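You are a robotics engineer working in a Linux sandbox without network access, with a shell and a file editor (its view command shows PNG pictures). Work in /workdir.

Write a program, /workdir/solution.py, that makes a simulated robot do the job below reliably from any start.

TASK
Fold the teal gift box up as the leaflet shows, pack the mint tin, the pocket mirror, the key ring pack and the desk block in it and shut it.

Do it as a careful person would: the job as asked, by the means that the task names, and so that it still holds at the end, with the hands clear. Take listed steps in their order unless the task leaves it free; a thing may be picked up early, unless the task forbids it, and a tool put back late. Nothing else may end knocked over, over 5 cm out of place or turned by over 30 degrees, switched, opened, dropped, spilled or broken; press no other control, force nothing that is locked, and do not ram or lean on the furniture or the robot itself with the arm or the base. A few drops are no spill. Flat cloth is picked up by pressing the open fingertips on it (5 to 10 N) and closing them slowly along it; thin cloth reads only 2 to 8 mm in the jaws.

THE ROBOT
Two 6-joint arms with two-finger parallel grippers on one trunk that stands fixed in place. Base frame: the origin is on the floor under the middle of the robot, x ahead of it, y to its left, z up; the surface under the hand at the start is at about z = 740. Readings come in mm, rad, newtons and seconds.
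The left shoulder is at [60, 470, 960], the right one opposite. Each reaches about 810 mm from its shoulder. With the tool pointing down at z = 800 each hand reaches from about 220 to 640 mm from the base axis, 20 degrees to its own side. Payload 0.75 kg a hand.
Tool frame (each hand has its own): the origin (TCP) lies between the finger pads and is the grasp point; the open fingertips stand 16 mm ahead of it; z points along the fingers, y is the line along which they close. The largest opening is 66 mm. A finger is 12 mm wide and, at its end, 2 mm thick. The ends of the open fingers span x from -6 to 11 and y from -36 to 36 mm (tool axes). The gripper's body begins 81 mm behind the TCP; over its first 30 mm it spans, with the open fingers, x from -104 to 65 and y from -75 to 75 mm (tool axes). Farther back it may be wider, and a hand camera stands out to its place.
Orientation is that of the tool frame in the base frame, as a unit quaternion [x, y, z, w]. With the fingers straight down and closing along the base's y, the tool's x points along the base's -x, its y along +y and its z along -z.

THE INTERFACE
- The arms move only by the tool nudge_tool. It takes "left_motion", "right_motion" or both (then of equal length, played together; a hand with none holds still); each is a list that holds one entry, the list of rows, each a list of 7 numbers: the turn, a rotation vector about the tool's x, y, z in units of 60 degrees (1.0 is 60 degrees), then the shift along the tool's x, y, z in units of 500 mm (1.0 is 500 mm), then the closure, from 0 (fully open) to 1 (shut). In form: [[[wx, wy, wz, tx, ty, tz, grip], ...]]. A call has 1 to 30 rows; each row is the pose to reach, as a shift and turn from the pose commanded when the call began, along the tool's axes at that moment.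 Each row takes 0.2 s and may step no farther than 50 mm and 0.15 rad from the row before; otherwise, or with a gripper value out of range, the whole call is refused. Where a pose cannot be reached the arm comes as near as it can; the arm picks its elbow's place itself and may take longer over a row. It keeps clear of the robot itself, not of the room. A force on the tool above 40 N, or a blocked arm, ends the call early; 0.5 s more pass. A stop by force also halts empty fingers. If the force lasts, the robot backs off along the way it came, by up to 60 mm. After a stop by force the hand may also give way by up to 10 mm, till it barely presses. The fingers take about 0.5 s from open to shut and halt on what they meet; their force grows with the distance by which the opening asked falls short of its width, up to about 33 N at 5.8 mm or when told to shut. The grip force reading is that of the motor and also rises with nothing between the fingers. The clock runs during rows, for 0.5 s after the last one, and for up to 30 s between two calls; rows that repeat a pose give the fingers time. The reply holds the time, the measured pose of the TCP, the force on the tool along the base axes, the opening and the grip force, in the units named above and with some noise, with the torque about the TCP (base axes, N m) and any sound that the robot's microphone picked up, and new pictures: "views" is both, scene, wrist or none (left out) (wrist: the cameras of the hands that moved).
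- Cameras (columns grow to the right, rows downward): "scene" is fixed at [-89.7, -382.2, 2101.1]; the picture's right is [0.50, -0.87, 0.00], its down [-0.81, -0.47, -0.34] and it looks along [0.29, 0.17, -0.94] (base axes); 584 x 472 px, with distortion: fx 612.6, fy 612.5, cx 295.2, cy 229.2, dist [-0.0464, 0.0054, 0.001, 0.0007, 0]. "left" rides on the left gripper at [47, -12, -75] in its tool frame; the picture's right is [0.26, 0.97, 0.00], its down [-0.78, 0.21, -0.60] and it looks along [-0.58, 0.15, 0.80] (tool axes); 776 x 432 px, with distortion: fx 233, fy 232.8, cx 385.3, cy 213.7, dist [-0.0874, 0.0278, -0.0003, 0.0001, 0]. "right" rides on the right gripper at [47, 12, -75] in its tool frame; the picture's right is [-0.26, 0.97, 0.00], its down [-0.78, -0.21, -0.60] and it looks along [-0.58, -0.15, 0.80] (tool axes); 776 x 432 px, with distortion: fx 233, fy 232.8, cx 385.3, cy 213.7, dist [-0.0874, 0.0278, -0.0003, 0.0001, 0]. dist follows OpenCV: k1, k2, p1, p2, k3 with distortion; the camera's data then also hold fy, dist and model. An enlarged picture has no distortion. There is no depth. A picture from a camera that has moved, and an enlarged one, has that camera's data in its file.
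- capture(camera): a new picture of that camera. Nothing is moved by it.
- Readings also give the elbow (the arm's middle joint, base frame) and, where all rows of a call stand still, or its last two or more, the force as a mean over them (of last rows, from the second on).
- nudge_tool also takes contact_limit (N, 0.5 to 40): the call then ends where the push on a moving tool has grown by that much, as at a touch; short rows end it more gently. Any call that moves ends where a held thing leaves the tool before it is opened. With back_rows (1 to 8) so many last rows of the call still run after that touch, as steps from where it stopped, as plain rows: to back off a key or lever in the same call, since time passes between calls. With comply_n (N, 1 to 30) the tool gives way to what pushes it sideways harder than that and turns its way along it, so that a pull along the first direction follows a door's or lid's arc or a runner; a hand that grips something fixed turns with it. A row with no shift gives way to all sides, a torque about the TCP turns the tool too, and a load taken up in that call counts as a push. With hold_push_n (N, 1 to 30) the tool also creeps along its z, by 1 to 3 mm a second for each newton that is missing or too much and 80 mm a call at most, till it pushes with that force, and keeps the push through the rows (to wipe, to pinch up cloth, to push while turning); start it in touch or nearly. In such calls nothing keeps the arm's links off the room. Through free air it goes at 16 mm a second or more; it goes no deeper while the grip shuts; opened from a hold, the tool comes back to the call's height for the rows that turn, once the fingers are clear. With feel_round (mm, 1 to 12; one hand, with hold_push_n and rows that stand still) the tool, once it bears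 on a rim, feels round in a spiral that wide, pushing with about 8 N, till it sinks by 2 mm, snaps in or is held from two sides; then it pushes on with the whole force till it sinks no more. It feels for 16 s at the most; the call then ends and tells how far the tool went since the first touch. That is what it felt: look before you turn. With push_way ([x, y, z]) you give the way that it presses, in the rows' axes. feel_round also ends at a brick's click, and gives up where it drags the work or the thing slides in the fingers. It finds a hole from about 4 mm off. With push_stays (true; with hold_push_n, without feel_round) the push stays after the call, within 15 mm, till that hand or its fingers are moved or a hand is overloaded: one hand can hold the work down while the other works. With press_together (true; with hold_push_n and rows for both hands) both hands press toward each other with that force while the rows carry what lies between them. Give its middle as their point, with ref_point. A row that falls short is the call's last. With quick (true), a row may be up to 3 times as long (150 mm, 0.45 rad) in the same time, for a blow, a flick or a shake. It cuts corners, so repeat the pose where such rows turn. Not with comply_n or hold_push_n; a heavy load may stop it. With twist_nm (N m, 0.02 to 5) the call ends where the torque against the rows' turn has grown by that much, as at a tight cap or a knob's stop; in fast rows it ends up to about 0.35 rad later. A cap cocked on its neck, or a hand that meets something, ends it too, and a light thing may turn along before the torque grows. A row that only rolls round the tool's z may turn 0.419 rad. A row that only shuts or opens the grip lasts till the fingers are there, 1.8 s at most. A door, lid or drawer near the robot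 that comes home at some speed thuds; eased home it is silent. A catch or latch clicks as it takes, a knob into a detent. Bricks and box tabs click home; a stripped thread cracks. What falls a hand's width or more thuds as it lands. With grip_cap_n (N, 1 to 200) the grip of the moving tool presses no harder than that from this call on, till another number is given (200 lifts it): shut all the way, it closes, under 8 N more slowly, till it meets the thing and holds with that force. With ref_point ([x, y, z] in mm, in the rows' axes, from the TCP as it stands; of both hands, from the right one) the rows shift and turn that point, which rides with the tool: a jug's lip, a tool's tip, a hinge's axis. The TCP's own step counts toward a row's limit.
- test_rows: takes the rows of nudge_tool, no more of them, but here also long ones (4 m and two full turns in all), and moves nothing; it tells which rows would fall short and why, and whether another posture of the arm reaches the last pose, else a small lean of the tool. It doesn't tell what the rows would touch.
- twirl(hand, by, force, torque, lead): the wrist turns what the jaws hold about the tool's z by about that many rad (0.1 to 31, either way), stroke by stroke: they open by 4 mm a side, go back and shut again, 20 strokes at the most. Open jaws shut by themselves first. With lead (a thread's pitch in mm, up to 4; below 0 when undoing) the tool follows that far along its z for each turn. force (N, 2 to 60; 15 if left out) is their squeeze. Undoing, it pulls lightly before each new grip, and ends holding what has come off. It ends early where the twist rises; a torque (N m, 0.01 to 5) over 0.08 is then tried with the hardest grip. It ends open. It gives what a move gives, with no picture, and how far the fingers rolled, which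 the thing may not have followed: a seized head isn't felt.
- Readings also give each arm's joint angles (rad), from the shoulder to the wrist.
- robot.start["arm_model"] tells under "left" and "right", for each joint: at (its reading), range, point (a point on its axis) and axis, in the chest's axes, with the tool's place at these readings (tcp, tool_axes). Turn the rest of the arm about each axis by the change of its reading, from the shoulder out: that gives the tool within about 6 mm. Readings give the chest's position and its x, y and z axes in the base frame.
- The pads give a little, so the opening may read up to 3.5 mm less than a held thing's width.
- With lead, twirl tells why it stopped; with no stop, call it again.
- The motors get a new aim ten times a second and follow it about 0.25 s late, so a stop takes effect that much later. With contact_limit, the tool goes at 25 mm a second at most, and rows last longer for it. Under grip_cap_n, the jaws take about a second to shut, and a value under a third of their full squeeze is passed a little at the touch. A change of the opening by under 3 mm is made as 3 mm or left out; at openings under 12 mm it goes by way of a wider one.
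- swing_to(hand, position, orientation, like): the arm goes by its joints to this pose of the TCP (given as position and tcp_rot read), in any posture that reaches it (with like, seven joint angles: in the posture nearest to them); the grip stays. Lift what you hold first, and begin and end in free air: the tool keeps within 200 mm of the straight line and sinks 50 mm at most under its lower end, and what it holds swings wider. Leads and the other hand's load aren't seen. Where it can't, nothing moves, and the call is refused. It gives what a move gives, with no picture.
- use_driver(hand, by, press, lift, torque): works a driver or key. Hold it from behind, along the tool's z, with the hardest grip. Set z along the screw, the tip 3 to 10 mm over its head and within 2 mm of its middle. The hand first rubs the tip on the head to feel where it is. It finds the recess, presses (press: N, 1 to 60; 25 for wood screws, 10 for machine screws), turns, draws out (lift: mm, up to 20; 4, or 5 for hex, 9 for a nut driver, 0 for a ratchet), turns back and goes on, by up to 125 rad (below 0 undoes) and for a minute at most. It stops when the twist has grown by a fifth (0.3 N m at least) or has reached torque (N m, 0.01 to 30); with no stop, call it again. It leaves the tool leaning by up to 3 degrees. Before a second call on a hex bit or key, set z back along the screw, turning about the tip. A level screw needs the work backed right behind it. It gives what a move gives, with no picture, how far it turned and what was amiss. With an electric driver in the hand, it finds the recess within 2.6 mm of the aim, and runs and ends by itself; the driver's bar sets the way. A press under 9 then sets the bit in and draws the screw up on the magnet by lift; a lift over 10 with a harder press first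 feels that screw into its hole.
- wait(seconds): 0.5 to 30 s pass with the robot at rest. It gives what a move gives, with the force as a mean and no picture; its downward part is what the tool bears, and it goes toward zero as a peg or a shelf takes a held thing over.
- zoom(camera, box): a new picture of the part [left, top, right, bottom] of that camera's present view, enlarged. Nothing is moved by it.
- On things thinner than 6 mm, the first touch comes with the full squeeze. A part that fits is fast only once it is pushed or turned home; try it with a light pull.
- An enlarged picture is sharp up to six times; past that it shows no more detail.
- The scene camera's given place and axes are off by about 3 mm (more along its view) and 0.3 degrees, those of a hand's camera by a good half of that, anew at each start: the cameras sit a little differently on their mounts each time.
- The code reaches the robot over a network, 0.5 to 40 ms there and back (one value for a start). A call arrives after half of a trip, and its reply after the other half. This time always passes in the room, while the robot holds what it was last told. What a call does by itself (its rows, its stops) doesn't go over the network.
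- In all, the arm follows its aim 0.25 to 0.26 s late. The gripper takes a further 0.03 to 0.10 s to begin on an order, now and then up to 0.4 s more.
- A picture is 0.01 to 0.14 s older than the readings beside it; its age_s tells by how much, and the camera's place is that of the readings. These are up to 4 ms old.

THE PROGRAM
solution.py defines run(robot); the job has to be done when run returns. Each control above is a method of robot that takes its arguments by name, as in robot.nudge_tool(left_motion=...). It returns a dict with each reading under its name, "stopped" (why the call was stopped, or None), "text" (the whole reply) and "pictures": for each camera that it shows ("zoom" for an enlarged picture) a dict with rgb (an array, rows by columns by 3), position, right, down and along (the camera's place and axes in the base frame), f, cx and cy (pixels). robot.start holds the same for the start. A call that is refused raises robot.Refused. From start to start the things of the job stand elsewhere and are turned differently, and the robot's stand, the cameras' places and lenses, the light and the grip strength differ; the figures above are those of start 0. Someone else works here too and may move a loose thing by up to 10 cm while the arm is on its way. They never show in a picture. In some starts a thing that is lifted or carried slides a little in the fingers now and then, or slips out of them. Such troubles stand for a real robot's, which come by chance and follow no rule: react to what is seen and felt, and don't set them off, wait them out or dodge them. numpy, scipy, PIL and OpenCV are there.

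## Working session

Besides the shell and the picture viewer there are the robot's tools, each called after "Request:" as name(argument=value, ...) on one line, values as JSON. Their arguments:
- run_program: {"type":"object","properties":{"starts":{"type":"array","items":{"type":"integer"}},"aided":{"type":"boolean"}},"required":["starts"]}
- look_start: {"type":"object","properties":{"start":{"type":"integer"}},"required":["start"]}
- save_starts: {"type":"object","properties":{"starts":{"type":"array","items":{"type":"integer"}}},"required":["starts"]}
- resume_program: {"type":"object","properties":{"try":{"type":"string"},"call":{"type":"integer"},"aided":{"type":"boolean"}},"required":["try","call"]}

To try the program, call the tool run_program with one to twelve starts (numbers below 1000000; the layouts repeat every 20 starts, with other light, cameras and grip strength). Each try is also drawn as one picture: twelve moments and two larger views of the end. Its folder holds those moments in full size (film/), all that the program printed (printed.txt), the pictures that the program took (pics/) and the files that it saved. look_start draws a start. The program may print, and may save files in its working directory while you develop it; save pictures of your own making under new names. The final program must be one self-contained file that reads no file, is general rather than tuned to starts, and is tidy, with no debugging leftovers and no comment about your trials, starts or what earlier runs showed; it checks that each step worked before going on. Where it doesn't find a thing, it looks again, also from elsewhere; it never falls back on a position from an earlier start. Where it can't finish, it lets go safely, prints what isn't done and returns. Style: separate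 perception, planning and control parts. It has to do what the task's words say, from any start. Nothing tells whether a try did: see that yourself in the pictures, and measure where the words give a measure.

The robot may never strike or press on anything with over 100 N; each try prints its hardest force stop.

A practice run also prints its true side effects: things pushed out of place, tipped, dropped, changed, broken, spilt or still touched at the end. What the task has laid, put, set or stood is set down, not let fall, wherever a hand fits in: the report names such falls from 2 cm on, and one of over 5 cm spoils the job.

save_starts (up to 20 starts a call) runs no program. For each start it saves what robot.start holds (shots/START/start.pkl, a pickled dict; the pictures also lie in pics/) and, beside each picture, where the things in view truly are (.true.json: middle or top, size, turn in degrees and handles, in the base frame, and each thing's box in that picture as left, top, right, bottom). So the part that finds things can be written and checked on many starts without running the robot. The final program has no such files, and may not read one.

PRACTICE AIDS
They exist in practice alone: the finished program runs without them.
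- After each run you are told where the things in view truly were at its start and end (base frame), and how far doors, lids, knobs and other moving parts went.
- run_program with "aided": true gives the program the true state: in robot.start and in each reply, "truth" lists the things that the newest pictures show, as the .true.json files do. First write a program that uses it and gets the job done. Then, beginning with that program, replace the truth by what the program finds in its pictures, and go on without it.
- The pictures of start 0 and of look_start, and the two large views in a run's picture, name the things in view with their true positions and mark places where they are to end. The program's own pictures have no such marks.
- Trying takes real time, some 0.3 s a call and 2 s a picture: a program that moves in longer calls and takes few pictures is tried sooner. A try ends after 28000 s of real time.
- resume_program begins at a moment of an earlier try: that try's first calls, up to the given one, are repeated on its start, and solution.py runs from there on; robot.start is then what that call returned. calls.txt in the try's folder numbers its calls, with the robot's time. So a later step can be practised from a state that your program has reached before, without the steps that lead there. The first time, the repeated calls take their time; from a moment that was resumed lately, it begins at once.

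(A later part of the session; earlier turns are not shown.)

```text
truly, at the end (base frame, mm): teal gift box middle [411.0, -133.0, 742.0], turned -178.0 degrees; mint tin middle [372.0, 222.0, 752.0], turned -30.0 degrees; teal gift box inside top [411.0, -134.0, 743.0], turned -178.0 degrees; pocket mirror middle [496.0, 267.0, 752.0], turned -13.0 degrees; key ring pack middle [425.0, 309.0, 752.0], turned -36.0 degrees; desk block middle [440.0, 179.0, 752.0], turned -37.0 degrees; teal gift box left side middle [508.0, -130.0, 767.0], turned to 89.3 degrees (shut 90.0, open 0.0); teal gift box left front ear middle [476.0, -33.0, 767.0], turned to 89.6 degrees (shut 90.0, open 0.0); teal gift box left back ear middle [484.0, -237.0, 767.0], turned to 72.7 degrees (shut 90.0, open 0.0); teal gift box wall top middle [408.0, -34.0, 791.0], turned to 91.3 degrees (shut 90.0, open 0.0); teal gift box inner wall middle [409.0, -38.0, 767.0], turned to 87.9 degrees (shut 90.0, open 0.0); teal gift box front wall middle [408.0, -31.0, 767.0], turned to 89.4 degrees (shut 90.0, open 0.0); teal gift box back wall middle [415.0, -259.0, 742.0], turned to -0.0 degrees (shut 90.0, open 0.0); gift box leaflet middle [702.0, -181.0, 873.0], turned -96.0 degrees; teal gift box right side middle [314.0, -135.0, 767.0], turned to 89.4 degrees (shut 90.0, open 0.0); teal gift box right back ear middle [344.0, -240.0, 767.0], turned to 74.4 degrees (shut 90.0, open 0.0)
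truly, parts that move: teal gift box front wall turns from 90 (shut) to 0 (open) degrees: -0 at the start, -0.1 to 90.7 on the way, 89.4 at the end; teal gift box wall top turns from 90 (shut) to 0 (open) degrees: -0 at the start, -0.1 to 92.5 on the way, 91.3 at the end; teal gift box inner wall turns from 90 (shut) to 0 (open) degrees: 0 at the start, 0 to 123.3 on the way, 87.9 at the end; teal gift box right front ear turns from 90 (shut) to 0 (open) degrees: -0 at the start, -47 to 138.2 on the way, 89.6 at the end; teal gift box right side turns from 90 (shut) to 0 (open) degrees: 0 at the start, 0 to 151.3 on the way, 89.4 at the end; teal gift box left front ear turns from 90 (shut) to 0 (open) degrees: -0 at the start, -35.8 to 139.1 on the way, 89.6 at the end; teal gift box left side turns from 90 (shut) to 0 (open) degrees: 0 at the start, 0 to 149 on the way, 89.3 at the end; teal gift box back wall turns from 90 (shut) to 0 (open) degrees: -0 at the start, -1 to 0.1 on the way, -0 at the end
Stopped: the lid flap does not come up. Not done: creasing the wings and the flap, raising the back wall, packing the items, shutting the lid

start 103: the program ran to its end; ended at 1487 s after 721 calls; force stops 0; side effects: none; picture: runs/071_start103/film.png
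truly, at the start (base frame, mm): teal gift box middle [319.0, -169.0, 741.0], turned 170.0 degrees; mint tin middle [349.0, 263.0, 752.0], turned -100.0 degrees; teal gift box inside top [318.0, -171.0, 743.0], turned 170.0 degrees; pocket mirror middle [431.0, 161.0, 752.0], turned -83.0 degrees; key ring pack middle [448.0, 241.0, 752.0], turned -106.0 degrees; desk block middle [330.0, 185.0, 752.0], turned -107.0 degrees; teal gift box front wall middle [340.0, -44.0, 741.0], turned to -0.0 degrees (shut 90.0, open 0.0); teal gift box wall top middle [345.0, -16.0, 741.0], turned to -0.0 degrees (shut 90.0, open 0.0); teal gift box inner wall middle [349.0, 11.0, 741.0], turned to 0.0 degrees (shut 90.0, open 0.0); teal gift box left front ear middle [460.0, -64.0, 741.0], turned to -0.0 degrees (shut 90.0, open 0.0); order tray middle [390.0, 212.0, 744.0], turned -103.0 degrees; teal gift box right front ear middle [220.0, -23.0, 741.0], turned to -0.0 degrees (shut 90.0, open 0.0); teal gift box left side middle [439.0, -189.0, 741.0], turned to 0.0 degrees (shut 90.0, open 0.0); teal gift box right side middle [199.0, -149.0, 741.0], turned to 0.0 degrees (shut 90.0, open 0.0); teal gift box back wall middle [297.0, -294.0, 741.0], turned to -0.0 degrees (shut 90.0, open 0.0); gift box leaflet middle [619.0, -211.0, 873.0], turned -88.0 degrees
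truly, at the end (base frame, mm): teal gift box inside top [328.0, -128.0, 743.0], turned -170.0 degrees; teal gift box back wall middle [345.0, -227.0, 767.0], turned to 87.9 degrees (shut 90.0, open 0.0); order tray middle [390.0, 210.0, 744.0], turned -104.0 degrees; teal gift box lid middle [329.0, -133.0, 788.0], turned to 94.1 degrees (shut 90.0, open 0.0); teal gift box right lid wing middle [239.0, -145.0, 768.0], turned to 91.9 degrees (shut 90.0, open 0.0); white printed t-shirt middle [436.0, 465.0, 764.0], its own corners (two of the hem, then the upper outer ends) [[429.0, 495.0, 741.0], [417.0, 473.0, 741.0], [460.0, 416.0, 741.0], [356.0, 481.0, 747.0]], the middle of its top edge [497.0, 466.0, 750.0], 23% lying open; teal gift box right side middle [233.0, -142.0, 767.0], turned to 89.6 degrees (shut 90.0, open 0.0); teal gift box left lid wing middle [418.0, -115.0, 768.0], turned to 94.0 degrees (shut 90.0, open 0.0); teal gift box left side middle [423.0, -110.0, 767.0], turned to 89.6 degrees (shut 90.0, open 0.0); teal gift box wall top middle [311.0, -29.0, 792.0], turned to 88.4 degrees (shut 90.0, open 0.0); teal gift box right front ear middle [245.0, -40.0, 767.0], turned to 89.6 degrees (shut 90.0, open 0.0); teal gift box lid flap middle [313.0, -37.0, 764.0], turned to 85.7 degrees (shut 90.0, open 0.0); teal gift box inner wall middle [312.0, -33.0, 767.0], turned to 90.8 degrees (shut 90.0, open 0.0); teal gift box front wall middle [311.0, -26.0, 767.0], turned to 89.4 degrees (shut 90.0, open 0.0); gift box leaflet middle [625.0, -210.0, 873.0], turned -89.0 degrees
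truly, parts that move: teal gift box front wall turns from 90 (shut) to 0 (open) degrees: -0 at the start, -0.1 to 90.6 on the way, 89.4 at the end; teal gift box wall top turns from 90 (shut) to 0 (open) degrees: -0 at the start, -0.1 to 90.6 on the way, 88.4 at the end; teal gift box inner wall turns from 90 (shut) to 0 (open) degrees: 0 at the start, 0 to 123 on the way, 90.8 at the end; teal gift box left front ear turns from 90 (shut) to 0 (open) degrees: -0 at the start, -43.1 to 137.9 on the way, 89.6 at the end; teal gift box right front ear turns from 90 (shut) to 0 (open) degrees: -0 at the start, -49.2 to 144.4 on the way, 89.6 at the end; teal gift box left side turns from 90 (shut) to 0 (open) degrees: 0 at the start, 0 to 150.2 on the way, 89.6 at the end; teal gift box right side turns from 90 (shut) to 0 (open) degrees: 0 at the start, 0 to 151.9 on the way, 89.6 at the end; teal gift box back wall turns from 90 (shut) to 0 (open) degrees: -0 at the start, -0.4 to 90.6 on the way, 87.9 at the end
The box is folded, packed and shut.

start 104: the program ran to its end; ended at 1605 s after 771 calls; force stops 2, the hardest at 40 N; side effects: none; picture: runs/071_start104/film.png
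truly, at the start (base frame, mm): teal gift box middle [328.0, -100.0, 741.0], turned 165.0 degrees; mint tin middle [298.0, 260.0, 752.0], turned -87.0 degrees; teal gift box inside top [328.0, -102.0, 743.0], turned 165.0 degrees; pocket mirror middle [402.0, 180.0, 752.0], turned -70.0 degrees; key ring pack middle [400.0, 262.0, 752.0], turned -93.0 degrees; desk block middle [298.0, 180.0, 752.0], turned -94.0 degrees; white printed t-shirt middle [436.0, 515.0, 764.0], its own corners (two of the hem, then the upper outer ends) [[429.0, 545.0, 741.0], [417.0, 523.0, 741.0], [460.0, 466.0, 741.0], [356.0, 531.0, 747.0]], the middle of its top edge [497.0, 516.0, 750.0], 23% lying open; order tray middle [350.0, 220.0, 744.0], turned -90.0 degrees; teal gift box right side middle [211.0, -69.0, 741.0], turned to 0.0 degrees (shut 90.0, open 0.0); teal gift box front wall middle [361.0, 22.0, 741.0], turned to -0.0 degrees (shut 90.0, open 0.0); teal gift box right front ear middle [243.0, 54.0, 741.0], turned to -0.0 degrees (shut 90.0, open 0.0); teal gift box wall top middle [368.0, 50.0, 741.0], turned to -0.0 degrees (shut 90.0, open 0.0); teal gift box inner wall middle [375.0, 77.0, 741.0], turned to 0.0 degrees (shut 90.0, open 0.0); teal gift box back wall middle [296.0, -223.0, 741.0], turned to -0.0 degrees (shut 90.0, open 0.0); teal gift box left side middle [446.0, -131.0, 741.0], turned to 0.0 degrees (shut 90.0, open 0.0); teal gift box right back ear middle [179.0, -191.0, 741.0], turned to 0.0 degrees (shut 90.0, open 0.0)
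truly, at the end (base frame, mm): teal gift box middle [335.0, -121.0, 741.0], turned -168.0 degrees; teal gift box inside top [335.0, -123.0, 743.0], turned -168.0 degrees; teal gift box back wall middle [356.0, -221.0, 767.0], turned to 88.1 degrees (shut 90.0, open 0.0); order tray middle [350.0, 221.0, 744.0], turned -90.0 degrees; teal gift box lid middle [336.0, -128.0, 788.0], turned to 93.9 degrees (shut 90.0, open 0.0); teal gift box right lid wing middle [247.0, -144.0, 768.0], turned to 94.9 degrees (shut 90.0, open 0.0); teal gift box right side middle [240.0, -142.0, 767.0], turned to 89.7 degrees (shut 90.0, open 0.0); white printed t-shirt middle [436.0, 515.0, 764.0], its own corners (two of the hem, then the upper outer ends) [[429.0, 545.0, 741.0], [417.0, 523.0, 741.0], [460.0, 466.0, 741.0], [356.0, 531.0, 747.0]], the middle of its top edge [497.0, 516.0, 750.0], 23% lying open; teal gift box left lid wing middle [424.0, -106.0, 768.0], turned to 94.6 degrees (shut 90.0, open 0.0); teal gift box left side middle [429.0, -101.0, 767.0], turned to 89.6 degrees (shut 90.0, open 0.0); teal gift box wall top middle [314.0, -25.0, 791.0], turned to 91.3 degrees (shut 90.0, open 0.0); teal gift box lid flap middle [315.0, -33.0, 764.0], turned to 86.0 degrees (shut 90.0, open 0.0); teal gift box inner wall middle [315.0, -29.0, 767.0], turned to 87.8 degrees (shut 90.0, open 0.0); teal gift box front wall middle [313.0, -22.0, 767.0], turned to 89.4 degrees (shut 90.0, open 0.0); gift box leaflet middle [673.0, -112.0, 873.0], turned -79.0 degrees
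truly, parts that move: teal gift box right side turns from 90 (shut) to 0 (open) degrees: 0 at the start, 0 to 153.5 on the way, 89.7 at the end; teal gift box front wall turns from 90 (shut) to 0 (open) degrees: -0 at the start, -0.1 to 90.6 on the way, 89.4 at the end; teal gift box right front ear turns from 90 (shut) to 0 (open) degrees: -0 at the start, -57.9 to 144.9 on the way, 89.6 at the end; teal gift box wall top turns from 90 (shut) to 0 (open) degrees: -0 at the start, -0.1 to 94.8 on the way, 91.3 at the end; teal gift box inner wall turns from 90 (shut) to 0 (open) degrees: 0 at the start, 0 to 123.9 on the way, 87.8 at the end; teal gift box back wall turns from 90 (shut) to 0 (open) degrees: -0 at the start, -0.5 to 90.7 on the way, 88.1 at the end; teal gift box left side turns from 90 (shut) to 0 (open) degrees: 0 at the start, 0 to 148.5 on the way, 89.6 at the end; teal gift box right back ear turns from 90 (shut) to 0 (open) degrees: 0 at the start, -57.8 to 161.2 on the way, 94.1 at the end
The box is folded, packed and shut.

start 105: the program ran to its end; ended at 1493 s after 718 calls; force stops 0; side effects: none; picture: runs/071_start105/film.png
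truly, at the start (base frame, mm): teal gift box middle [289.0, -190.0, 741.0], turned 169.0 degrees; mint tin middle [298.0, 210.0, 752.0], turned -87.0 degrees; teal gift box inside top [289.0, -192.0, 743.0], turned 169.0 degrees; pocket mirror middle [402.0, 130.0, 752.0], turned -70.0 degrees; key ring pack middle [400.0, 212.0, 752.0], turned -93.0 degrees; desk block middle [298.0, 130.0, 752.0], turned -94.0 degrees; teal gift box left side middle [409.0, -212.0, 741.0], turned to 0.0 degrees (shut 90.0, open 0.0); teal gift box left front ear middle [432.0, -87.0, 741.0], turned to -0.0 degrees (shut 90.0, open 0.0); order tray middle [350.0, 170.0, 744.0], turned -90.0 degrees; teal gift box front wall middle [312.0, -66.0, 741.0], turned to -0.0 degrees (shut 90.0, open 0.0); teal gift box wall top middle [318.0, -38.0, 741.0], turned to -0.0 degrees (shut 90.0, open 0.0); teal gift box inner wall middle [323.0, -10.0, 741.0], turned to 0.0 degrees (shut 90.0, open 0.0); white printed t-shirt middle [436.0, 465.0, 764.0], its own corners (two of the hem, then the upper outer ends) [[429.0, 495.0, 741.0], [417.0, 473.0, 741.0], [460.0, 416.0, 741.0], [356.0, 481.0, 747.0]], the middle of its top edge [497.0, 466.0, 750.0], 23% lying open; teal gift box left back ear middle [386.0, -337.0, 741.0], turned to 0.0 degrees (shut 90.0, open 0.0); teal gift box back wall middle [266.0, -315.0, 741.0], turned to -0.0 degrees (shut 90.0, open 0.0); gift box leaflet middle [666.0, -151.0, 873.0], turned -100.0 degrees
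truly, at the end (base frame, mm): teal gift box middle [337.0, -137.0, 741.0], turned -168.0 degrees; teal gift box inside top [337.0, -138.0, 743.0], turned -168.0 degrees; teal gift box right back ear middle [290.0, -247.0, 767.0], turned to 90.1 degrees (shut 90.0, open 0.0); teal gift box back wall middle [358.0, -237.0, 767.0], turned to 87.7 degrees (shut 90.0, open 0.0); teal gift box lid middle [338.0, -143.0, 788.0], turned to 94.3 degrees (shut 90.0, open 0.0); teal gift box right lid wing middle [249.0, -159.0, 768.0], turned to 93.0 degrees (shut 90.0, open 0.0); teal gift box right side middle [242.0, -156.0, 767.0], turned to 89.6 degrees (shut 90.0, open 0.0); white printed t-shirt middle [436.0, 465.0, 764.0], its own corners (two of the hem, then the upper outer ends) [[429.0, 495.0, 741.0], [417.0, 473.0, 741.0], [460.0, 416.0, 741.0], [356.0, 481.0, 747.0]], the middle of its top edge [497.0, 466.0, 750.0], 23% lying open; order tray middle [350.0, 169.0, 744.0], turned -90.0 degrees; teal gift box left lid wing middle [427.0, -122.0, 768.0], turned to 93.3 degrees (shut 90.0, open 0.0); teal gift box left side middle [432.0, -117.0, 767.0], turned to 89.6 degrees (shut 90.0, open 0.0); teal gift box wall top middle [317.0, -40.0, 791.0], turned to 91.9 degrees (shut 90.0, open 0.0); teal gift box lid flap middle [319.0, -48.0, 764.0], turned to 85.5 degrees (shut 90.0, open 0.0); teal gift box inner wall middle [318.0, -44.0, 767.0], turned to 87.2 degrees (shut 90.0, open 0.0); teal gift box front wall middle [316.0, -37.0, 767.0], turned to 89.4 degrees (shut 90.0, open 0.0); gift box leaflet middle [666.0, -151.0, 873.0], turned -100.0 degrees
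truly, parts that move: teal gift box left side turns from 90 (shut) to 0 (open) degrees: 0 at the start, 0 to 147.8 on the way, 89.6 at the end; teal gift box left front ear turns from 90 (shut) to 0 (open) degrees: -0 at the start, -27.7 to 138.7 on the way, 89.6 at the end; teal gift box front wall turns from 90 (shut) to 0 (open) degrees: -0 at the start, -0.1 to 90.6 on the way, 89.4 at the end; teal gift box wall top turns from 90 (shut) to 0 (open) degrees: -0 at the start, -0.1 to 94.3 on the way, 91.9 at the end; teal gift box inner wall turns from 90 (shut) to 0 (open) degrees: 0 at the start, 0 to 123.6 on the way, 87.2 at the end; teal gift box left back ear turns from 90 (shut) to 0 (open) degrees: 0 at the start, -27.8 to 157 on the way, 90.3 at the end; teal gift box back wall turns from 90 (shut) to 0 (open) degrees: -0 at the start, -0.7 to 90.5 on the way, 87.7 at the end; teal gift box right side turns from 90 (shut) to 0 (open) degrees: 0 at the start, 0 to 148.6 on the way, 89.6 at the end
The box is folded, packed and shut.

start 106: the program ran to its end; ended at 1665 s after 819 calls; force stops 3, the hardest at 51 N; side effects: none; picture: runs/071_start106/film.png
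truly, at the start (base frame, mm): teal gift box middle [385.0, -257.0, 741.0], turned 156.0 degrees; mint tin middle [374.0, 165.0, 752.0], turned -60.0 degrees; teal gift box inside top [385.0, -259.0, 743.0], turned 156.0 degrees; pocket mirror middle [503.0, 141.0, 752.0], turned -43.0 degrees; key ring pack middle [464.0, 213.0, 752.0], turned -66.0 degrees; desk block middle [410.0, 94.0, 752.0], turned -67.0 degrees; teal gift box front wall middle [436.0, -141.0, 741.0], turned to -0.0 degrees (shut 90.0, open 0.0); teal gift box right side middle [274.0, -208.0, 741.0], turned to 0.0 degrees (shut 90.0, open 0.0); teal gift box right front ear middle [325.0, -92.0, 741.0], turned to -0.0 degrees (shut 90.0, open 0.0); teal gift box wall top middle [448.0, -115.0, 741.0], turned to -0.0 degrees (shut 90.0, open 0.0); teal gift box inner wall middle [459.0, -90.0, 741.0], turned to 0.0 degrees (shut 90.0, open 0.0); order tray middle [438.0, 153.0, 744.0], turned -63.0 degrees; teal gift box left side middle [497.0, -306.0, 741.0], turned to 0.0 degrees (shut 90.0, open 0.0); teal gift box back wall middle [334.0, -373.0, 741.0], turned to -0.0 degrees (shut 90.0, open 0.0); teal gift box left front ear middle [548.0, -189.0, 741.0], turned to -0.0 degrees (shut 90.0, open 0.0); teal gift box right back ear middle [223.0, -324.0, 741.0], turned to 0.0 degrees (shut 90.0, open 0.0)
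truly, at the end (base frame, mm): teal gift box middle [324.0, -134.0, 741.0], turned -171.0 degrees; teal gift box inside top [324.0, -136.0, 743.0], turned -171.0 degrees; teal gift box right back ear middle [272.0, -242.0, 767.0], turned to 90.5 degrees (shut 90.0, open 0.0); teal gift box back wall middle [340.0, -236.0, 767.0], turned to 87.7 degrees (shut 90.0, open 0.0); teal gift box lid middle [325.0, -141.0, 788.0], turned to 94.3 degrees (shut 90.0, open 0.0); teal gift box right lid wing middle [235.0, -153.0, 768.0], turned to 93.5 degrees (shut 90.0, open 0.0); white printed t-shirt middle [486.0, 416.0, 764.0], its own corners (two of the hem, then the upper outer ends) [[479.0, 445.0, 741.0], [467.0, 423.0, 741.0], [509.0, 366.0, 741.0], [406.0, 432.0, 747.0]], the middle of its top edge [547.0, 416.0, 750.0], 23% lying open; teal gift box right side middle [228.0, -150.0, 767.0], turned to 89.6 degrees (shut 90.0, open 0.0); teal gift box left lid wing middle [415.0, -124.0, 768.0], turned to 91.3 degrees (shut 90.0, open 0.0); teal gift box left side middle [419.0, -119.0, 767.0], turned to 89.6 degrees (shut 90.0, open 0.0); order tray middle [450.0, 142.0, 744.0], turned -62.0 degrees; teal gift box wall top middle [308.0, -37.0, 791.0], turned to 92.4 degrees (shut 90.0, open 0.0); teal gift box lid flap middle [309.0, -45.0, 764.0], turned to 85.5 degrees (shut 90.0, open 0.0); teal gift box right front ear middle [241.0, -48.0, 767.0], turned to 89.6 degrees (shut 90.0, open 0.0); teal gift box inner wall middle [308.0, -41.0, 767.0], turned to 86.8 degrees (shut 90.0, open 0.0); teal gift box front wall middle [307.0, -34.0, 767.0], turned to 89.4 degrees (shut 90.0, open 0.0)
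truly, parts that move: teal gift box front wall turns from 90 (shut) to 0 (open) degrees: -0 at the start, -0.1 to 90.5 on the way, 89.4 at the end; teal gift box right side turns from 90 (shut) to 0 (open) degrees: 0 at the start, 0 to 152.8 on the way, 89.6 at the end; teal gift box right front ear turns from 90 (shut) to 0 (open) degrees: -0 at the start, -45.4 to 144.9 on the way, 89.6 at the end; teal gift box wall top turns from 90 (shut) to 0 (open) degrees: -0 at the start, -0.2 to 94.1 on the way, 92.4 at the end; teal gift box inner wall turns from 90 (shut) to 0 (open) degrees: 0 at the start, 0 to 123.5 on the way, 86.8 at the end; teal gift box left side turns from 90 (shut) to 0 (open) degrees: 0 at the start, 0 to 150.4 on the way, 89.6 at the end; teal gift box back wall turns from 90 (shut) to 0 (open) degrees: -0 at the start, -0.7 to 90.6 on the way, 87.7 at the end; teal gift box left front ear turns from 90 (shut) to 0 (open) degrees: -0 at the start, -43 to 138 on the way, 89.6 at the end
The box is folded, packed and shut.

start 107: the program ran to its end; ended at 1501 s after 719 calls; force stops 0; side effects: none; picture: runs/071_start107/film.png
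truly, at the start (base frame, mm): teal gift box middle [307.0, -256.0, 741.0], turned 175.0 degrees; mint tin middle [449.0, 175.0, 752.0], turned 139.0 degrees; teal gift box inside top [307.0, -258.0, 743.0], turned 175.0 degrees; pocket mirror middle [319.0, 156.0, 752.0], turned 156.0 degrees; key ring pack middle [380.0, 100.0, 752.0], turned 133.0 degrees; desk block middle [391.0, 231.0, 752.0], turned 132.0 degrees; order tray middle [384.0, 165.0, 744.0], turned 136.0 degrees; teal gift box left side middle [428.0, -267.0, 741.0], turned to 0.0 degrees (shut 90.0, open 0.0); teal gift box front wall middle [319.0, -130.0, 741.0], turned to -0.0 degrees (shut 90.0, open 0.0); teal gift box left front ear middle [440.0, -140.0, 741.0], turned to -0.0 degrees (shut 90.0, open 0.0); teal gift box wall top middle [321.0, -102.0, 741.0], turned to -0.0 degrees (shut 90.0, open 0.0); teal gift box inner wall middle [324.0, -74.0, 741.0], turned to 0.0 degrees (shut 90.0, open 0.0); teal gift box back wall middle [296.0, -382.0, 741.0], turned to -0.0 degrees (shut 90.0, open 0.0); teal gift box right side middle [186.0, -245.0, 741.0], turned to 0.0 degrees (shut 90.0, open 0.0); teal gift box left back ear middle [417.0, -393.0, 741.0], turned to 0.0 degrees (shut 90.0, open 0.0); teal gift box right front ear middle [198.0, -118.0, 741.0], turned to -0.0 degrees (shut 90.0, open 0.0)
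truly, at the end (base frame, mm): teal gift box middle [333.0, -126.0, 741.0], turned -169.0 degrees; teal gift box inside top [333.0, -128.0, 743.0], turned -169.0 degrees; teal gift box back wall middle [352.0, -227.0, 767.0], turned to 88.1 degrees (shut 90.0, open 0.0); white printed t-shirt middle [436.0, 416.0, 764.0], its own corners (two of the hem, then the upper outer ends) [[429.0, 445.0, 741.0], [417.0, 423.0, 741.0], [459.0, 366.0, 741.0], [356.0, 432.0, 747.0]], the middle of its top edge [497.0, 416.0, 750.0], 23% lying open; teal gift box lid middle [334.0, -133.0, 788.0], turned to 93.9 degrees (shut 90.0, open 0.0); teal gift box right lid wing middle [244.0, -147.0, 768.0], turned to 92.4 degrees (shut 90.0, open 0.0); teal gift box right side middle [238.0, -144.0, 767.0], turned to 89.7 degrees (shut 90.0, open 0.0); order tray middle [384.0, 165.0, 744.0], turned 136.0 degrees; teal gift box left lid wing middle [422.0, -113.0, 768.0], turned to 96.0 degrees (shut 90.0, open 0.0); teal gift box left side middle [428.0, -108.0, 767.0], turned to 89.6 degrees (shut 90.0, open 0.0); teal gift box wall top middle [314.0, -29.0, 792.0], turned to 89.0 degrees (shut 90.0, open 0.0); teal gift box right front ear middle [248.0, -42.0, 767.0], turned to 89.6 degrees (shut 90.0, open 0.0); teal gift box lid flap middle [316.0, -37.0, 764.0], turned to 86.0 degrees (shut 90.0, open 0.0); teal gift box inner wall middle [315.0, -33.0, 767.0], turned to 90.2 degrees (shut 90.0, open 0.0); teal gift box front wall middle [314.0, -26.0, 767.0], turned to 89.4 degrees (shut 90.0, open 0.0); gift box leaflet middle [696.0, -235.0, 873.0], turned -82.0 degrees
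truly, parts that move: teal gift box left side turns from 90 (shut) to 0 (open) degrees: 0 at the start, 0 to 150.4 on the way, 89.6 at the end; teal gift box front wall turns from 90 (shut) to 0 (open) degrees: -0 at the start, -0.3 to 90.6 on the way, 89.4 at the end; teal gift box left front ear turns from 90 (shut) to 0 (open) degrees: -0 at the start, -36.5 to 137.4 on the way, 89.6 at the end; teal gift box wall top turns from 90 (shut) to 0 (open) degrees: -0 at the start, -1.1 to 92.4 on the way, 89 at the end; teal gift box inner wall turns from 90 (shut) to 0 (open) degrees: 0 at the start, 0 to 124.5 on the way, 90.2 at the end; teal gift box back wall turns from 90 (shut) to 0 (open) degrees: -0 at the start, -0.9 to 90.6 on the way, 88.1 at the end; teal gift box right side turns from 90 (shut) to 0 (open) degrees: 0 at the start, 0 to 150.9 on the way, 89.7 at the end; teal gift box left back ear turns from 90 (shut) to 0 (open) degrees: 0 at the start, -37 to 159.8 on the way, 90.4 at the end
The box is folded, packed and shut.

start 108: the program ran to its end; ended at 1281 s after 679 calls; force stops 2, the hardest at 40 N; side effects: none; picture: runs/071_start108/film.png
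truly, at the start (base frame, mm): teal gift box middle [359.0, -233.0, 741.0], turned 151.0 degrees; mint tin middle [393.0, 227.0, 752.0], turned -140.0 degrees; teal gift box inside top [358.0, -235.0, 743.0], turned 151.0 degrees; pocket mirror middle [393.0, 96.0, 752.0], turned -123.0 degrees; key ring pack middle [457.0, 147.0, 752.0], turned -146.0 degrees; desk block middle [330.0, 179.0, 752.0], turned -147.0 degrees; teal gift box front wall middle [421.0, -123.0, 741.0], turned to -0.0 degrees (shut 90.0, open 0.0); teal gift box wall top middle [435.0, -98.0, 741.0], turned to -0.0 degrees (shut 90.0, open 0.0); teal gift box right side middle [253.0, -174.0, 741.0], turned to 0.0 degrees (shut 90.0, open 0.0); teal gift box inner wall middle [449.0, -74.0, 741.0], turned to 0.0 degrees (shut 90.0, open 0.0); teal gift box right front ear middle [316.0, -63.0, 741.0], turned to -0.0 degrees (shut 90.0, open 0.0); teal gift box left side middle [465.0, -293.0, 741.0], turned to 0.0 degrees (shut 90.0, open 0.0); teal gift box left front ear middle [528.0, -182.0, 741.0], turned to -0.0 degrees (shut 90.0, open 0.0); order tray middle [393.0, 162.0, 744.0], turned -143.0 degrees; teal gift box back wall middle [297.0, -344.0, 741.0], turned to -0.0 degrees (shut 90.0, open 0.0); teal gift box right back ear middle [192.0, -284.0, 741.0], turned to 0.0 degrees (shut 90.0, open 0.0)
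truly, at the end (base frame, mm): teal gift box middle [417.0, -138.0, 741.0], turned 179.0 degrees; mint tin middle [393.0, 227.0, 752.0], turned -140.0 degrees; teal gift box inside top [417.0, -140.0, 743.0], turned 179.0 degrees; pocket mirror middle [393.0, 96.0, 752.0], turned -123.0 degrees; key ring pack middle [457.0, 147.0, 752.0], turned -146.0 degrees; desk block middle [330.0, 179.0, 752.0], turned -147.0 degrees; teal gift box right lid wing middle [321.0, -388.0, 761.0], turned to 94.8 degrees (shut 90.0, open 0.0); teal gift box lid middle [411.0, -386.0, 741.0], turned to -0.0 degrees (shut 90.0, open 0.0); teal gift box right back ear middle [344.0, -243.0, 767.0], turned to 72.7 degrees (shut 90.0, open 0.0); teal gift box back wall middle [414.0, -265.0, 741.0], turned to -0.0 degrees (shut 90.0, open 0.0); teal gift box left lid wing middle [502.0, -392.0, 761.0], turned to 92.7 degrees (shut 90.0, open 0.0); teal gift box lid flap middle [409.0, -503.0, 742.0], turned to 0.6 degrees (shut 90.0, open 0.0); teal gift box left back ear middle [484.0, -246.0, 767.0], turned to 73.3 degrees (shut 90.0, open 0.0); teal gift box right side middle [320.0, -136.0, 767.0], turned to 89.5 degrees (shut 90.0, open 0.0); white printed t-shirt middle [436.0, 416.0, 764.0], its own corners (two of the hem, then the upper outer ends) [[429.0, 445.0, 741.0], [417.0, 423.0, 741.0], [459.0, 366.0, 741.0], [356.0, 432.0, 747.0]], the middle of its top edge [497.0, 416.0, 750.0], 23% lying open; teal gift box left side middle [513.0, -140.0, 767.0], turned to 89.2 degrees (shut 90.0, open 0.0)
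truly, parts that move: teal gift box front wall turns from 90 (shut) to 0 (open) degrees: -0 at the start, -0.1 to 90.7 on the way, 89.4 at the end; teal gift box wall top turns from 90 (shut) to 0 (open) degrees: -0 at the start, -0.1 to 92.4 on the way, 90.5 at the end; teal gift box right side turns from 90 (shut) to 0 (open) degrees: 0 at the start, 0 to 153.6 on the way, 89.5 at the end; teal gift box inner wall turns from 90 (shut) to 0 (open) degrees: 0 at the start, 0 to 124.3 on the way, 88.7 at the end; teal gift box right front ear turns from 90 (shut) to 0 (open) degrees: -0 at the start, -55.2 to 144.8 on the way, 89.6 at the end; teal gift box left side turns from 90 (shut) to 0 (open) degrees: 0 at the start, 0 to 147.1 on the way, 89.2 at the end; teal gift box left front ear turns from 90 (shut) to 0 (open) degrees: -0 at the start, -29 to 138.6 on the way, 89.6 at the end; teal gift box back wall turns from 90 (shut) to 0 (open) degrees: -0 at the start, -0.7 to 0.1 on the way, -0 at the end
Stopped: the right lid wing does not come up. Not done: creasing the wings and the flap, raising the back wall, packing the items, shutting the lid

start 109: the program ran to its end; ended at 1485 s after 718 calls; force stops 0; side effects: none; picture: runs/071_start109/film.png
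truly, at the start (base frame, mm): teal gift box middle [290.0, -250.0, 741.0], turned -162.0 degrees; mint tin middle [298.0, 160.0, 752.0], turned -87.0 degrees; teal gift box inside top [290.0, -251.0, 743.0], turned -162.0 degrees; pocket mirror middle [402.0, 80.0, 752.0], turned -70.0 degrees; key ring pack middle [400.0, 162.0, 752.0], turned -93.0 degrees; desk block middle [298.0, 80.0, 752.0], turned -94.0 degrees; teal gift box left side middle [406.0, -213.0, 741.0], turned to 0.0 degrees (shut 90.0, open 0.0); order tray middle [350.0, 120.0, 744.0], turned -90.0 degrees; teal gift box left front ear middle [367.0, -92.0, 741.0], turned to -0.0 degrees (shut 90.0, open 0.0); teal gift box front wall middle [251.0, -129.0, 741.0], turned to -0.0 degrees (shut 90.0, open 0.0); teal gift box wall top middle [243.0, -102.0, 741.0], turned to -0.0 degrees (shut 90.0, open 0.0); teal gift box left back ear middle [444.0, -334.0, 741.0], turned to 0.0 degrees (shut 90.0, open 0.0); teal gift box inner wall middle [235.0, -75.0, 741.0], turned to 0.0 degrees (shut 90.0, open 0.0); teal gift box back wall middle [328.0, -371.0, 741.0], turned to -0.0 degrees (shut 90.0, open 0.0); gift box leaflet middle [642.0, -272.0, 873.0], turned -97.0 degrees; teal gift box right side middle [174.0, -286.0, 741.0], turned to 0.0 degrees (shut 90.0, open 0.0)
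truly, at the end (base frame, mm): teal gift box middle [332.0, -124.0, 741.0], turned -170.0 degrees; teal gift box inside top [332.0, -126.0, 743.0], turned -170.0 degrees; teal gift box back wall middle [350.0, -225.0, 767.0], turned to 87.7 degrees (shut 90.0, open 0.0); white printed t-shirt middle [436.0, 416.0, 764.0], its own corners (two of the hem, then the upper outer ends) [[429.0, 445.0, 741.0], [417.0, 423.0, 741.0], [459.0, 366.0, 741.0], [356.0, 432.0, 747.0]], the middle of its top edge [497.0, 416.0, 750.0], 23% lying open; teal gift box lid middle [333.0, -131.0, 788.0], turned to 94.2 degrees (shut 90.0, open 0.0); teal gift box right lid wing middle [244.0, -144.0, 768.0], turned to 95.1 degrees (shut 90.0, open 0.0); teal gift box right side middle [237.0, -141.0, 767.0], turned to 89.7 degrees (shut 90.0, open 0.0); order tray middle [350.0, 121.0, 744.0], turned -90.0 degrees; teal gift box left lid wing middle [422.0, -112.0, 768.0], turned to 94.2 degrees (shut 90.0, open 0.0); teal gift box left side middle [427.0, -107.0, 767.0], turned to 89.6 degrees (shut 90.0, open 0.0); teal gift box wall top middle [314.0, -27.0, 791.0], turned to 92.1 degrees (shut 90.0, open 0.0); teal gift box lid flap middle [315.0, -35.0, 764.0], turned to 85.6 degrees (shut 90.0, open 0.0); teal gift box inner wall middle [315.0, -31.0, 767.0], turned to 87.1 degrees (shut 90.0, open 0.0); teal gift box front wall middle [313.0, -24.0, 767.0], turned to 89.4 degrees (shut 90.0, open 0.0); gift box leaflet middle [642.0, -272.0, 873.0], turned -97.0 degrees
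truly, parts that move: teal gift box left side turns from 90 (shut) to 0 (open) degrees: 0 at the start, 0 to 148.1 on the way, 89.6 at the end; teal gift box left front ear turns from 90 (shut) to 0 (open) degrees: -0 at the start, -33.6 to 139.1 on the way, 89.6 at the end; teal gift box front wall turns from 90 (shut) to 0 (open) degrees: -0 at the start, -0.2 to 90.5 on the way, 89.4 at the end; teal gift box wall top turns from 90 (shut) to 0 (open) degrees: -0 at the start, -0.2 to 94.4 on the way, 92.1 at the end; teal gift box left back ear turns from 90 (shut) to 0 (open) degrees: 0 at the start, -33.5 to 160.5 on the way, 89.4 at the end; teal gift box inner wall turns from 90 (shut) to 0 (open) degrees: 0 at the start, 0 to 124 on the way, 87.1 at the end; teal gift box back wall turns from 90 (shut) to 0 (open) degrees: -0 at the start, -1.1 to 90.6 on the way, 87.7 at the end; teal gift box right side turns from 90 (shut) to 0 (open) degrees: 0 at the start, 0 to 151.7 on the way, 89.7 at the end
The box is folded, packed and shut.

start 110: the program ran to its end; ended at 1611 s after 793 calls; force stops 2, the hardest at 40 N; side effects: none; picture: runs/071_start110/film.png
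truly, at the start (base frame, mm): teal gift box middle [406.0, -191.0, 741.0], turned 162.0 degrees; mint tin middle [429.0, 176.0, 752.0], turned -10.0 degrees; teal gift box inside top [405.0, -192.0, 743.0], turned 162.0 degrees; pocket mirror middle [531.0, 258.0, 752.0], turned 7.0 degrees; key ring pack middle [451.0, 276.0, 752.0], turned -16.0 degrees; desk block middle [507.0, 157.0, 752.0], turned -17.0 degrees; teal gift box right front ear middle [329.0, -32.0, 741.0], turned to -0.0 degrees (shut 90.0, open 0.0); teal gift box right side middle [290.0, -153.0, 741.0], turned to 0.0 degrees (shut 90.0, open 0.0); order tray middle [480.0, 217.0, 744.0], turned -13.0 degrees; teal gift box front wall middle [445.0, -70.0, 741.0], turned to -0.0 degrees (shut 90.0, open 0.0); teal gift box wall top middle [454.0, -43.0, 741.0], turned to -0.0 degrees (shut 90.0, open 0.0); teal gift box inner wall middle [462.0, -17.0, 741.0], turned to 0.0 degrees (shut 90.0, open 0.0); teal gift box right back ear middle [251.0, -273.0, 741.0], turned to 0.0 degrees (shut 90.0, open 0.0); teal gift box back wall middle [366.0, -311.0, 741.0], turned to -0.0 degrees (shut 90.0, open 0.0); teal gift box left front ear middle [561.0, -107.0, 741.0], turned to -0.0 degrees (shut 90.0, open 0.0); teal gift box left side middle [521.0, -228.0, 741.0], turned to 0.0 degrees (shut 90.0, open 0.0)
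truly, at the end (base frame, mm): teal gift box middle [327.0, -124.0, 741.0], turned -169.0 degrees; teal gift box inside top [327.0, -126.0, 743.0], turned -169.0 degrees; teal gift box right back ear middle [277.0, -232.0, 767.0], turned to 92.2 degrees (shut 90.0, open 0.0); teal gift box back wall middle [346.0, -225.0, 767.0], turned to 87.9 degrees (shut 90.0, open 0.0); teal gift box lid middle [328.0, -131.0, 788.0], turned to 94.1 degrees (shut 90.0, open 0.0); teal gift box right lid wing middle [239.0, -145.0, 768.0], turned to 94.6 degrees (shut 90.0, open 0.0); teal gift box right side middle [232.0, -142.0, 767.0], turned to 89.7 degrees (shut 90.0, open 0.0); order tray middle [480.0, 217.0, 744.0], turned -13.0 degrees; teal gift box left lid wing middle [417.0, -112.0, 768.0], turned to 93.9 degrees (shut 90.0, open 0.0); teal gift box left side middle [422.0, -107.0, 767.0], turned to 89.6 degrees (shut 90.0, open 0.0); white printed t-shirt middle [536.0, 465.0, 764.0], its own corners (two of the hem, then the upper outer ends) [[529.0, 495.0, 741.0], [517.0, 473.0, 741.0], [560.0, 416.0, 741.0], [456.0, 481.0, 747.0]], the middle of its top edge [597.0, 466.0, 750.0], 23% lying open; teal gift box wall top middle [309.0, -27.0, 792.0], turned to 89.4 degrees (shut 90.0, open 0.0); teal gift box right front ear middle [243.0, -40.0, 767.0], turned to 89.6 degrees (shut 90.0, open 0.0); teal gift box lid flap middle [310.0, -36.0, 764.0], turned to 85.8 degrees (shut 90.0, open 0.0); teal gift box inner wall middle [310.0, -31.0, 767.0], turned to 89.8 degrees (shut 90.0, open 0.0); teal gift box front wall middle [308.0, -24.0, 767.0], turned to 89.4 degrees (shut 90.0, open 0.0)
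truly, parts that move: teal gift box right front ear turns from 90 (shut) to 0 (open) degrees: -0 at the start, -38.3 to 138.8 on the way, 89.6 at the end; teal gift box right side turns from 90 (shut) to 0 (open) degrees: 0 at the start, 0 to 149.1 on the way, 89.7 at the end; teal gift box front wall turns from 90 (shut) to 0 (open) degrees: -0 at the start, -0.1 to 90.6 on the way, 89.4 at the end; teal gift box wall top turns from 90 (shut) to 0 (open) degrees: -0 at the start, -0.1 to 92.2 on the way, 89.4 at the end; teal gift box inner wall turns from 90 (shut) to 0 (open) degrees: 0 at the start, 0 to 128.3 on the way, 89.8 at the end; teal gift box right back ear turns from 90 (shut) to 0 (open) degrees: 0 at the start, -38.3 to 160.1 on the way, 92.2 at the end; teal gift box back wall turns from 90 (shut) to 0 (open) degrees: -0 at the start, -1.7 to 90.6 on the way, 87.9 at the end; teal gift box left front ear turns from 90 (shut) to 0 (open) degrees: -0 at the start, -35.9 to 138.1 on the way, 89.6 at the end
The box is folded, packed and shut.

start 111: the program ran to its end; ended at 1527 s after 750 calls; force stops 0; side effects: none; picture: runs/071_start111/film.png
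truly, at the start (base frame, mm): teal gift box middle [404.0, -222.0, 741.0], turned 163.0 degrees; mint tin middle [385.0, 153.0, 752.0], turned -77.0 degrees; teal gift box inside top [403.0, -223.0, 743.0], turned 163.0 degrees; pocket mirror middle [502.0, 93.0, 752.0], turned -60.0 degrees; key ring pack middle [485.0, 173.0, 752.0], turned -83.0 degrees; desk block middle [399.0, 74.0, 752.0], turned -84.0 degrees; order tray middle [443.0, 123.0, 744.0], turned -80.0 degrees; teal gift box right side middle [288.0, -185.0, 741.0], turned to 0.0 degrees (shut 90.0, open 0.0); teal gift box right front ear middle [326.0, -64.0, 741.0], turned to -0.0 degrees (shut 90.0, open 0.0); teal gift box front wall middle [442.0, -101.0, 741.0], turned to -0.0 degrees (shut 90.0, open 0.0); teal gift box wall top middle [451.0, -74.0, 741.0], turned to -0.0 degrees (shut 90.0, open 0.0); teal gift box inner wall middle [459.0, -47.0, 741.0], turned to 0.0 degrees (shut 90.0, open 0.0); teal gift box right back ear middle [250.0, -306.0, 741.0], turned to 0.0 degrees (shut 90.0, open 0.0); teal gift box back wall middle [366.0, -343.0, 741.0], turned to -0.0 degrees (shut 90.0, open 0.0); teal gift box left side middle [520.0, -258.0, 741.0], turned to 0.0 degrees (shut 90.0, open 0.0); teal gift box left front ear middle [558.0, -137.0, 741.0], turned to -0.0 degrees (shut 90.0, open 0.0)
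truly, at the end (base frame, mm): teal gift box middle [327.0, -124.0, 741.0], turned -169.0 degrees; teal gift box inside top [327.0, -126.0, 743.0], turned -169.0 degrees; teal gift box back wall middle [347.0, -225.0, 767.0], turned to 87.8 degrees (shut 90.0, open 0.0); teal gift box lid middle [328.0, -131.0, 788.0], turned to 94.2 degrees (shut 90.0, open 0.0); teal gift box right lid wing middle [239.0, -146.0, 768.0], turned to 93.6 degrees (shut 90.0, open 0.0); teal gift box right side middle [232.0, -143.0, 767.0], turned to 89.6 degrees (shut 90.0, open 0.0); teal gift box left lid wing middle [416.0, -111.0, 768.0], turned to 94.4 degrees (shut 90.0, open 0.0); teal gift box left side middle [422.0, -105.0, 767.0], turned to 89.6 degrees (shut 90.0, open 0.0); white printed t-shirt middle [536.0, 415.0, 764.0], its own corners (two of the hem, then the upper outer ends) [[529.0, 445.0, 741.0], [517.0, 423.0, 741.0], [560.0, 366.0, 741.0], [456.0, 431.0, 747.0]], the middle of its top edge [597.0, 416.0, 750.0], 23% lying open; order tray middle [442.0, 124.0, 744.0], turned -80.0 degrees; teal gift box wall top middle [307.0, -28.0, 791.0], turned to 91.3 degrees (shut 90.0, open 0.0); teal gift box right front ear middle [241.0, -41.0, 767.0], turned to 89.6 degrees (shut 90.0, open 0.0); teal gift box lid flap middle [309.0, -36.0, 764.0], turned to 85.6 degrees (shut 90.0, open 0.0); teal gift box inner wall middle [308.0, -31.0, 767.0], turned to 87.9 degrees (shut 90.0, open 0.0); teal gift box front wall middle [307.0, -24.0, 767.0], turned to 89.4 degrees (shut 90.0, open 0.0)
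truly, parts that move: teal gift box right side turns from 90 (shut) to 0 (open) degrees: 0 at the start, 0 to 148.7 on the way, 89.6 at the end; teal gift box right front ear turns from 90 (shut) to 0 (open) degrees: -0 at the start, -36.9 to 137.3 on the way, 89.6 at the end; teal gift box front wall turns from 90 (shut) to 0 (open) degrees: -0 at the start, -0.1 to 90.7 on the way, 89.4 at the end; teal gift box wall top turns from 90 (shut) to 0 (open) degrees: -0 at the start, -0.1 to 93.6 on the way, 91.3 at the end; teal gift box inner wall turns from 90 (shut) to 0 (open) degrees: 0 at the start, 0 to 123.3 on the way, 87.9 at the end; teal gift box right back ear turns from 90 (shut) to 0 (open) degrees: 0 at the start, -37 to 162.9 on the way, 91.5 at the end; teal gift box back wall turns from 90 (shut) to 0 (open) degrees: -0 at the start, -0.9 to 90.6 on the way, 87.8 at the end; teal gift box left side turns from 90 (shut) to 0 (open) degrees: 0 at the start, 0 to 152.5 on the way, 89.6 at the end
The box is folded, packed and shut.
```

```bash
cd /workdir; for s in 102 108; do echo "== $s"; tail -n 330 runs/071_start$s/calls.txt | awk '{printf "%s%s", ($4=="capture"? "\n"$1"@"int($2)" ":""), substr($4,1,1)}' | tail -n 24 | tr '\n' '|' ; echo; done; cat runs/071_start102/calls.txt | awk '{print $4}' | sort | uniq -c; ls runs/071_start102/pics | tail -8
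```

```text
== 102
618@1142 czzssn|624@1146 czzssn|630@1149 czzssn|636@1153 czzssn|642@1156 cznnnn|648@1169 cznnnnnnwnwnwnsnn|665@1205 cznnnnnnnswnn|678@1232 cznnnnnnwnn|689@1259 cznnnnnnnwnn|701@1290 czn|704@1294 czzssn|710@1300 cznnnnnnwnnn|722@1319 cznnnnnnwnwnwnn|737@1354 cznnnnnnnwnn|749@1382 czzssn|755@1386 czzssn|761@1389 czzssn|767@1393 czzssn|773@1396 czzssn|779@1400 czzssn|785@1403 czzssn|791@1406 czzssn|797@1410 czzssn|803@1413 czzssss
== 108
441@853 cznn|445@859 cznnnn|451@870 cznnnnnnwnnn|463@889 cznnnnnnwnwnnn|477@918 cznnnnnnnwnn|489@942 cznnnnnnwnn|500@970 cznnnnnnnwnn|512@999 czn|515@1002 cznnnn|521@1014 cznnnnnnnn|531@1028 cznnnnnnnn|541@1043 cznnnnnnnn|551@1056 cznnnnnnnn|561@1070 cznnnnnnnn|571@1085 cznnnnnnnn|581@1099 cznnnnnnssn|592@1112 cznnnn|598@1122 cznnnnnnnn|608@1136 cznnnnnnnn|618@1150 cznnnnnnwnnn|630@1169 cznnnnnnwnwnnn|644@1198 cznnnnnnnwnn|656@1223 cznnnnnnwnn|667@1251 cznnnnnnnwnss
    100 capture
    483 nudge_tool
     52 swing_to
     55 wait
    119 zoom
859_zoom.json
859_zoom.png
863_right.json
863_right.png
864_zoom.json
864_zoom.png
865_zoom.json
865_zoom.png
```

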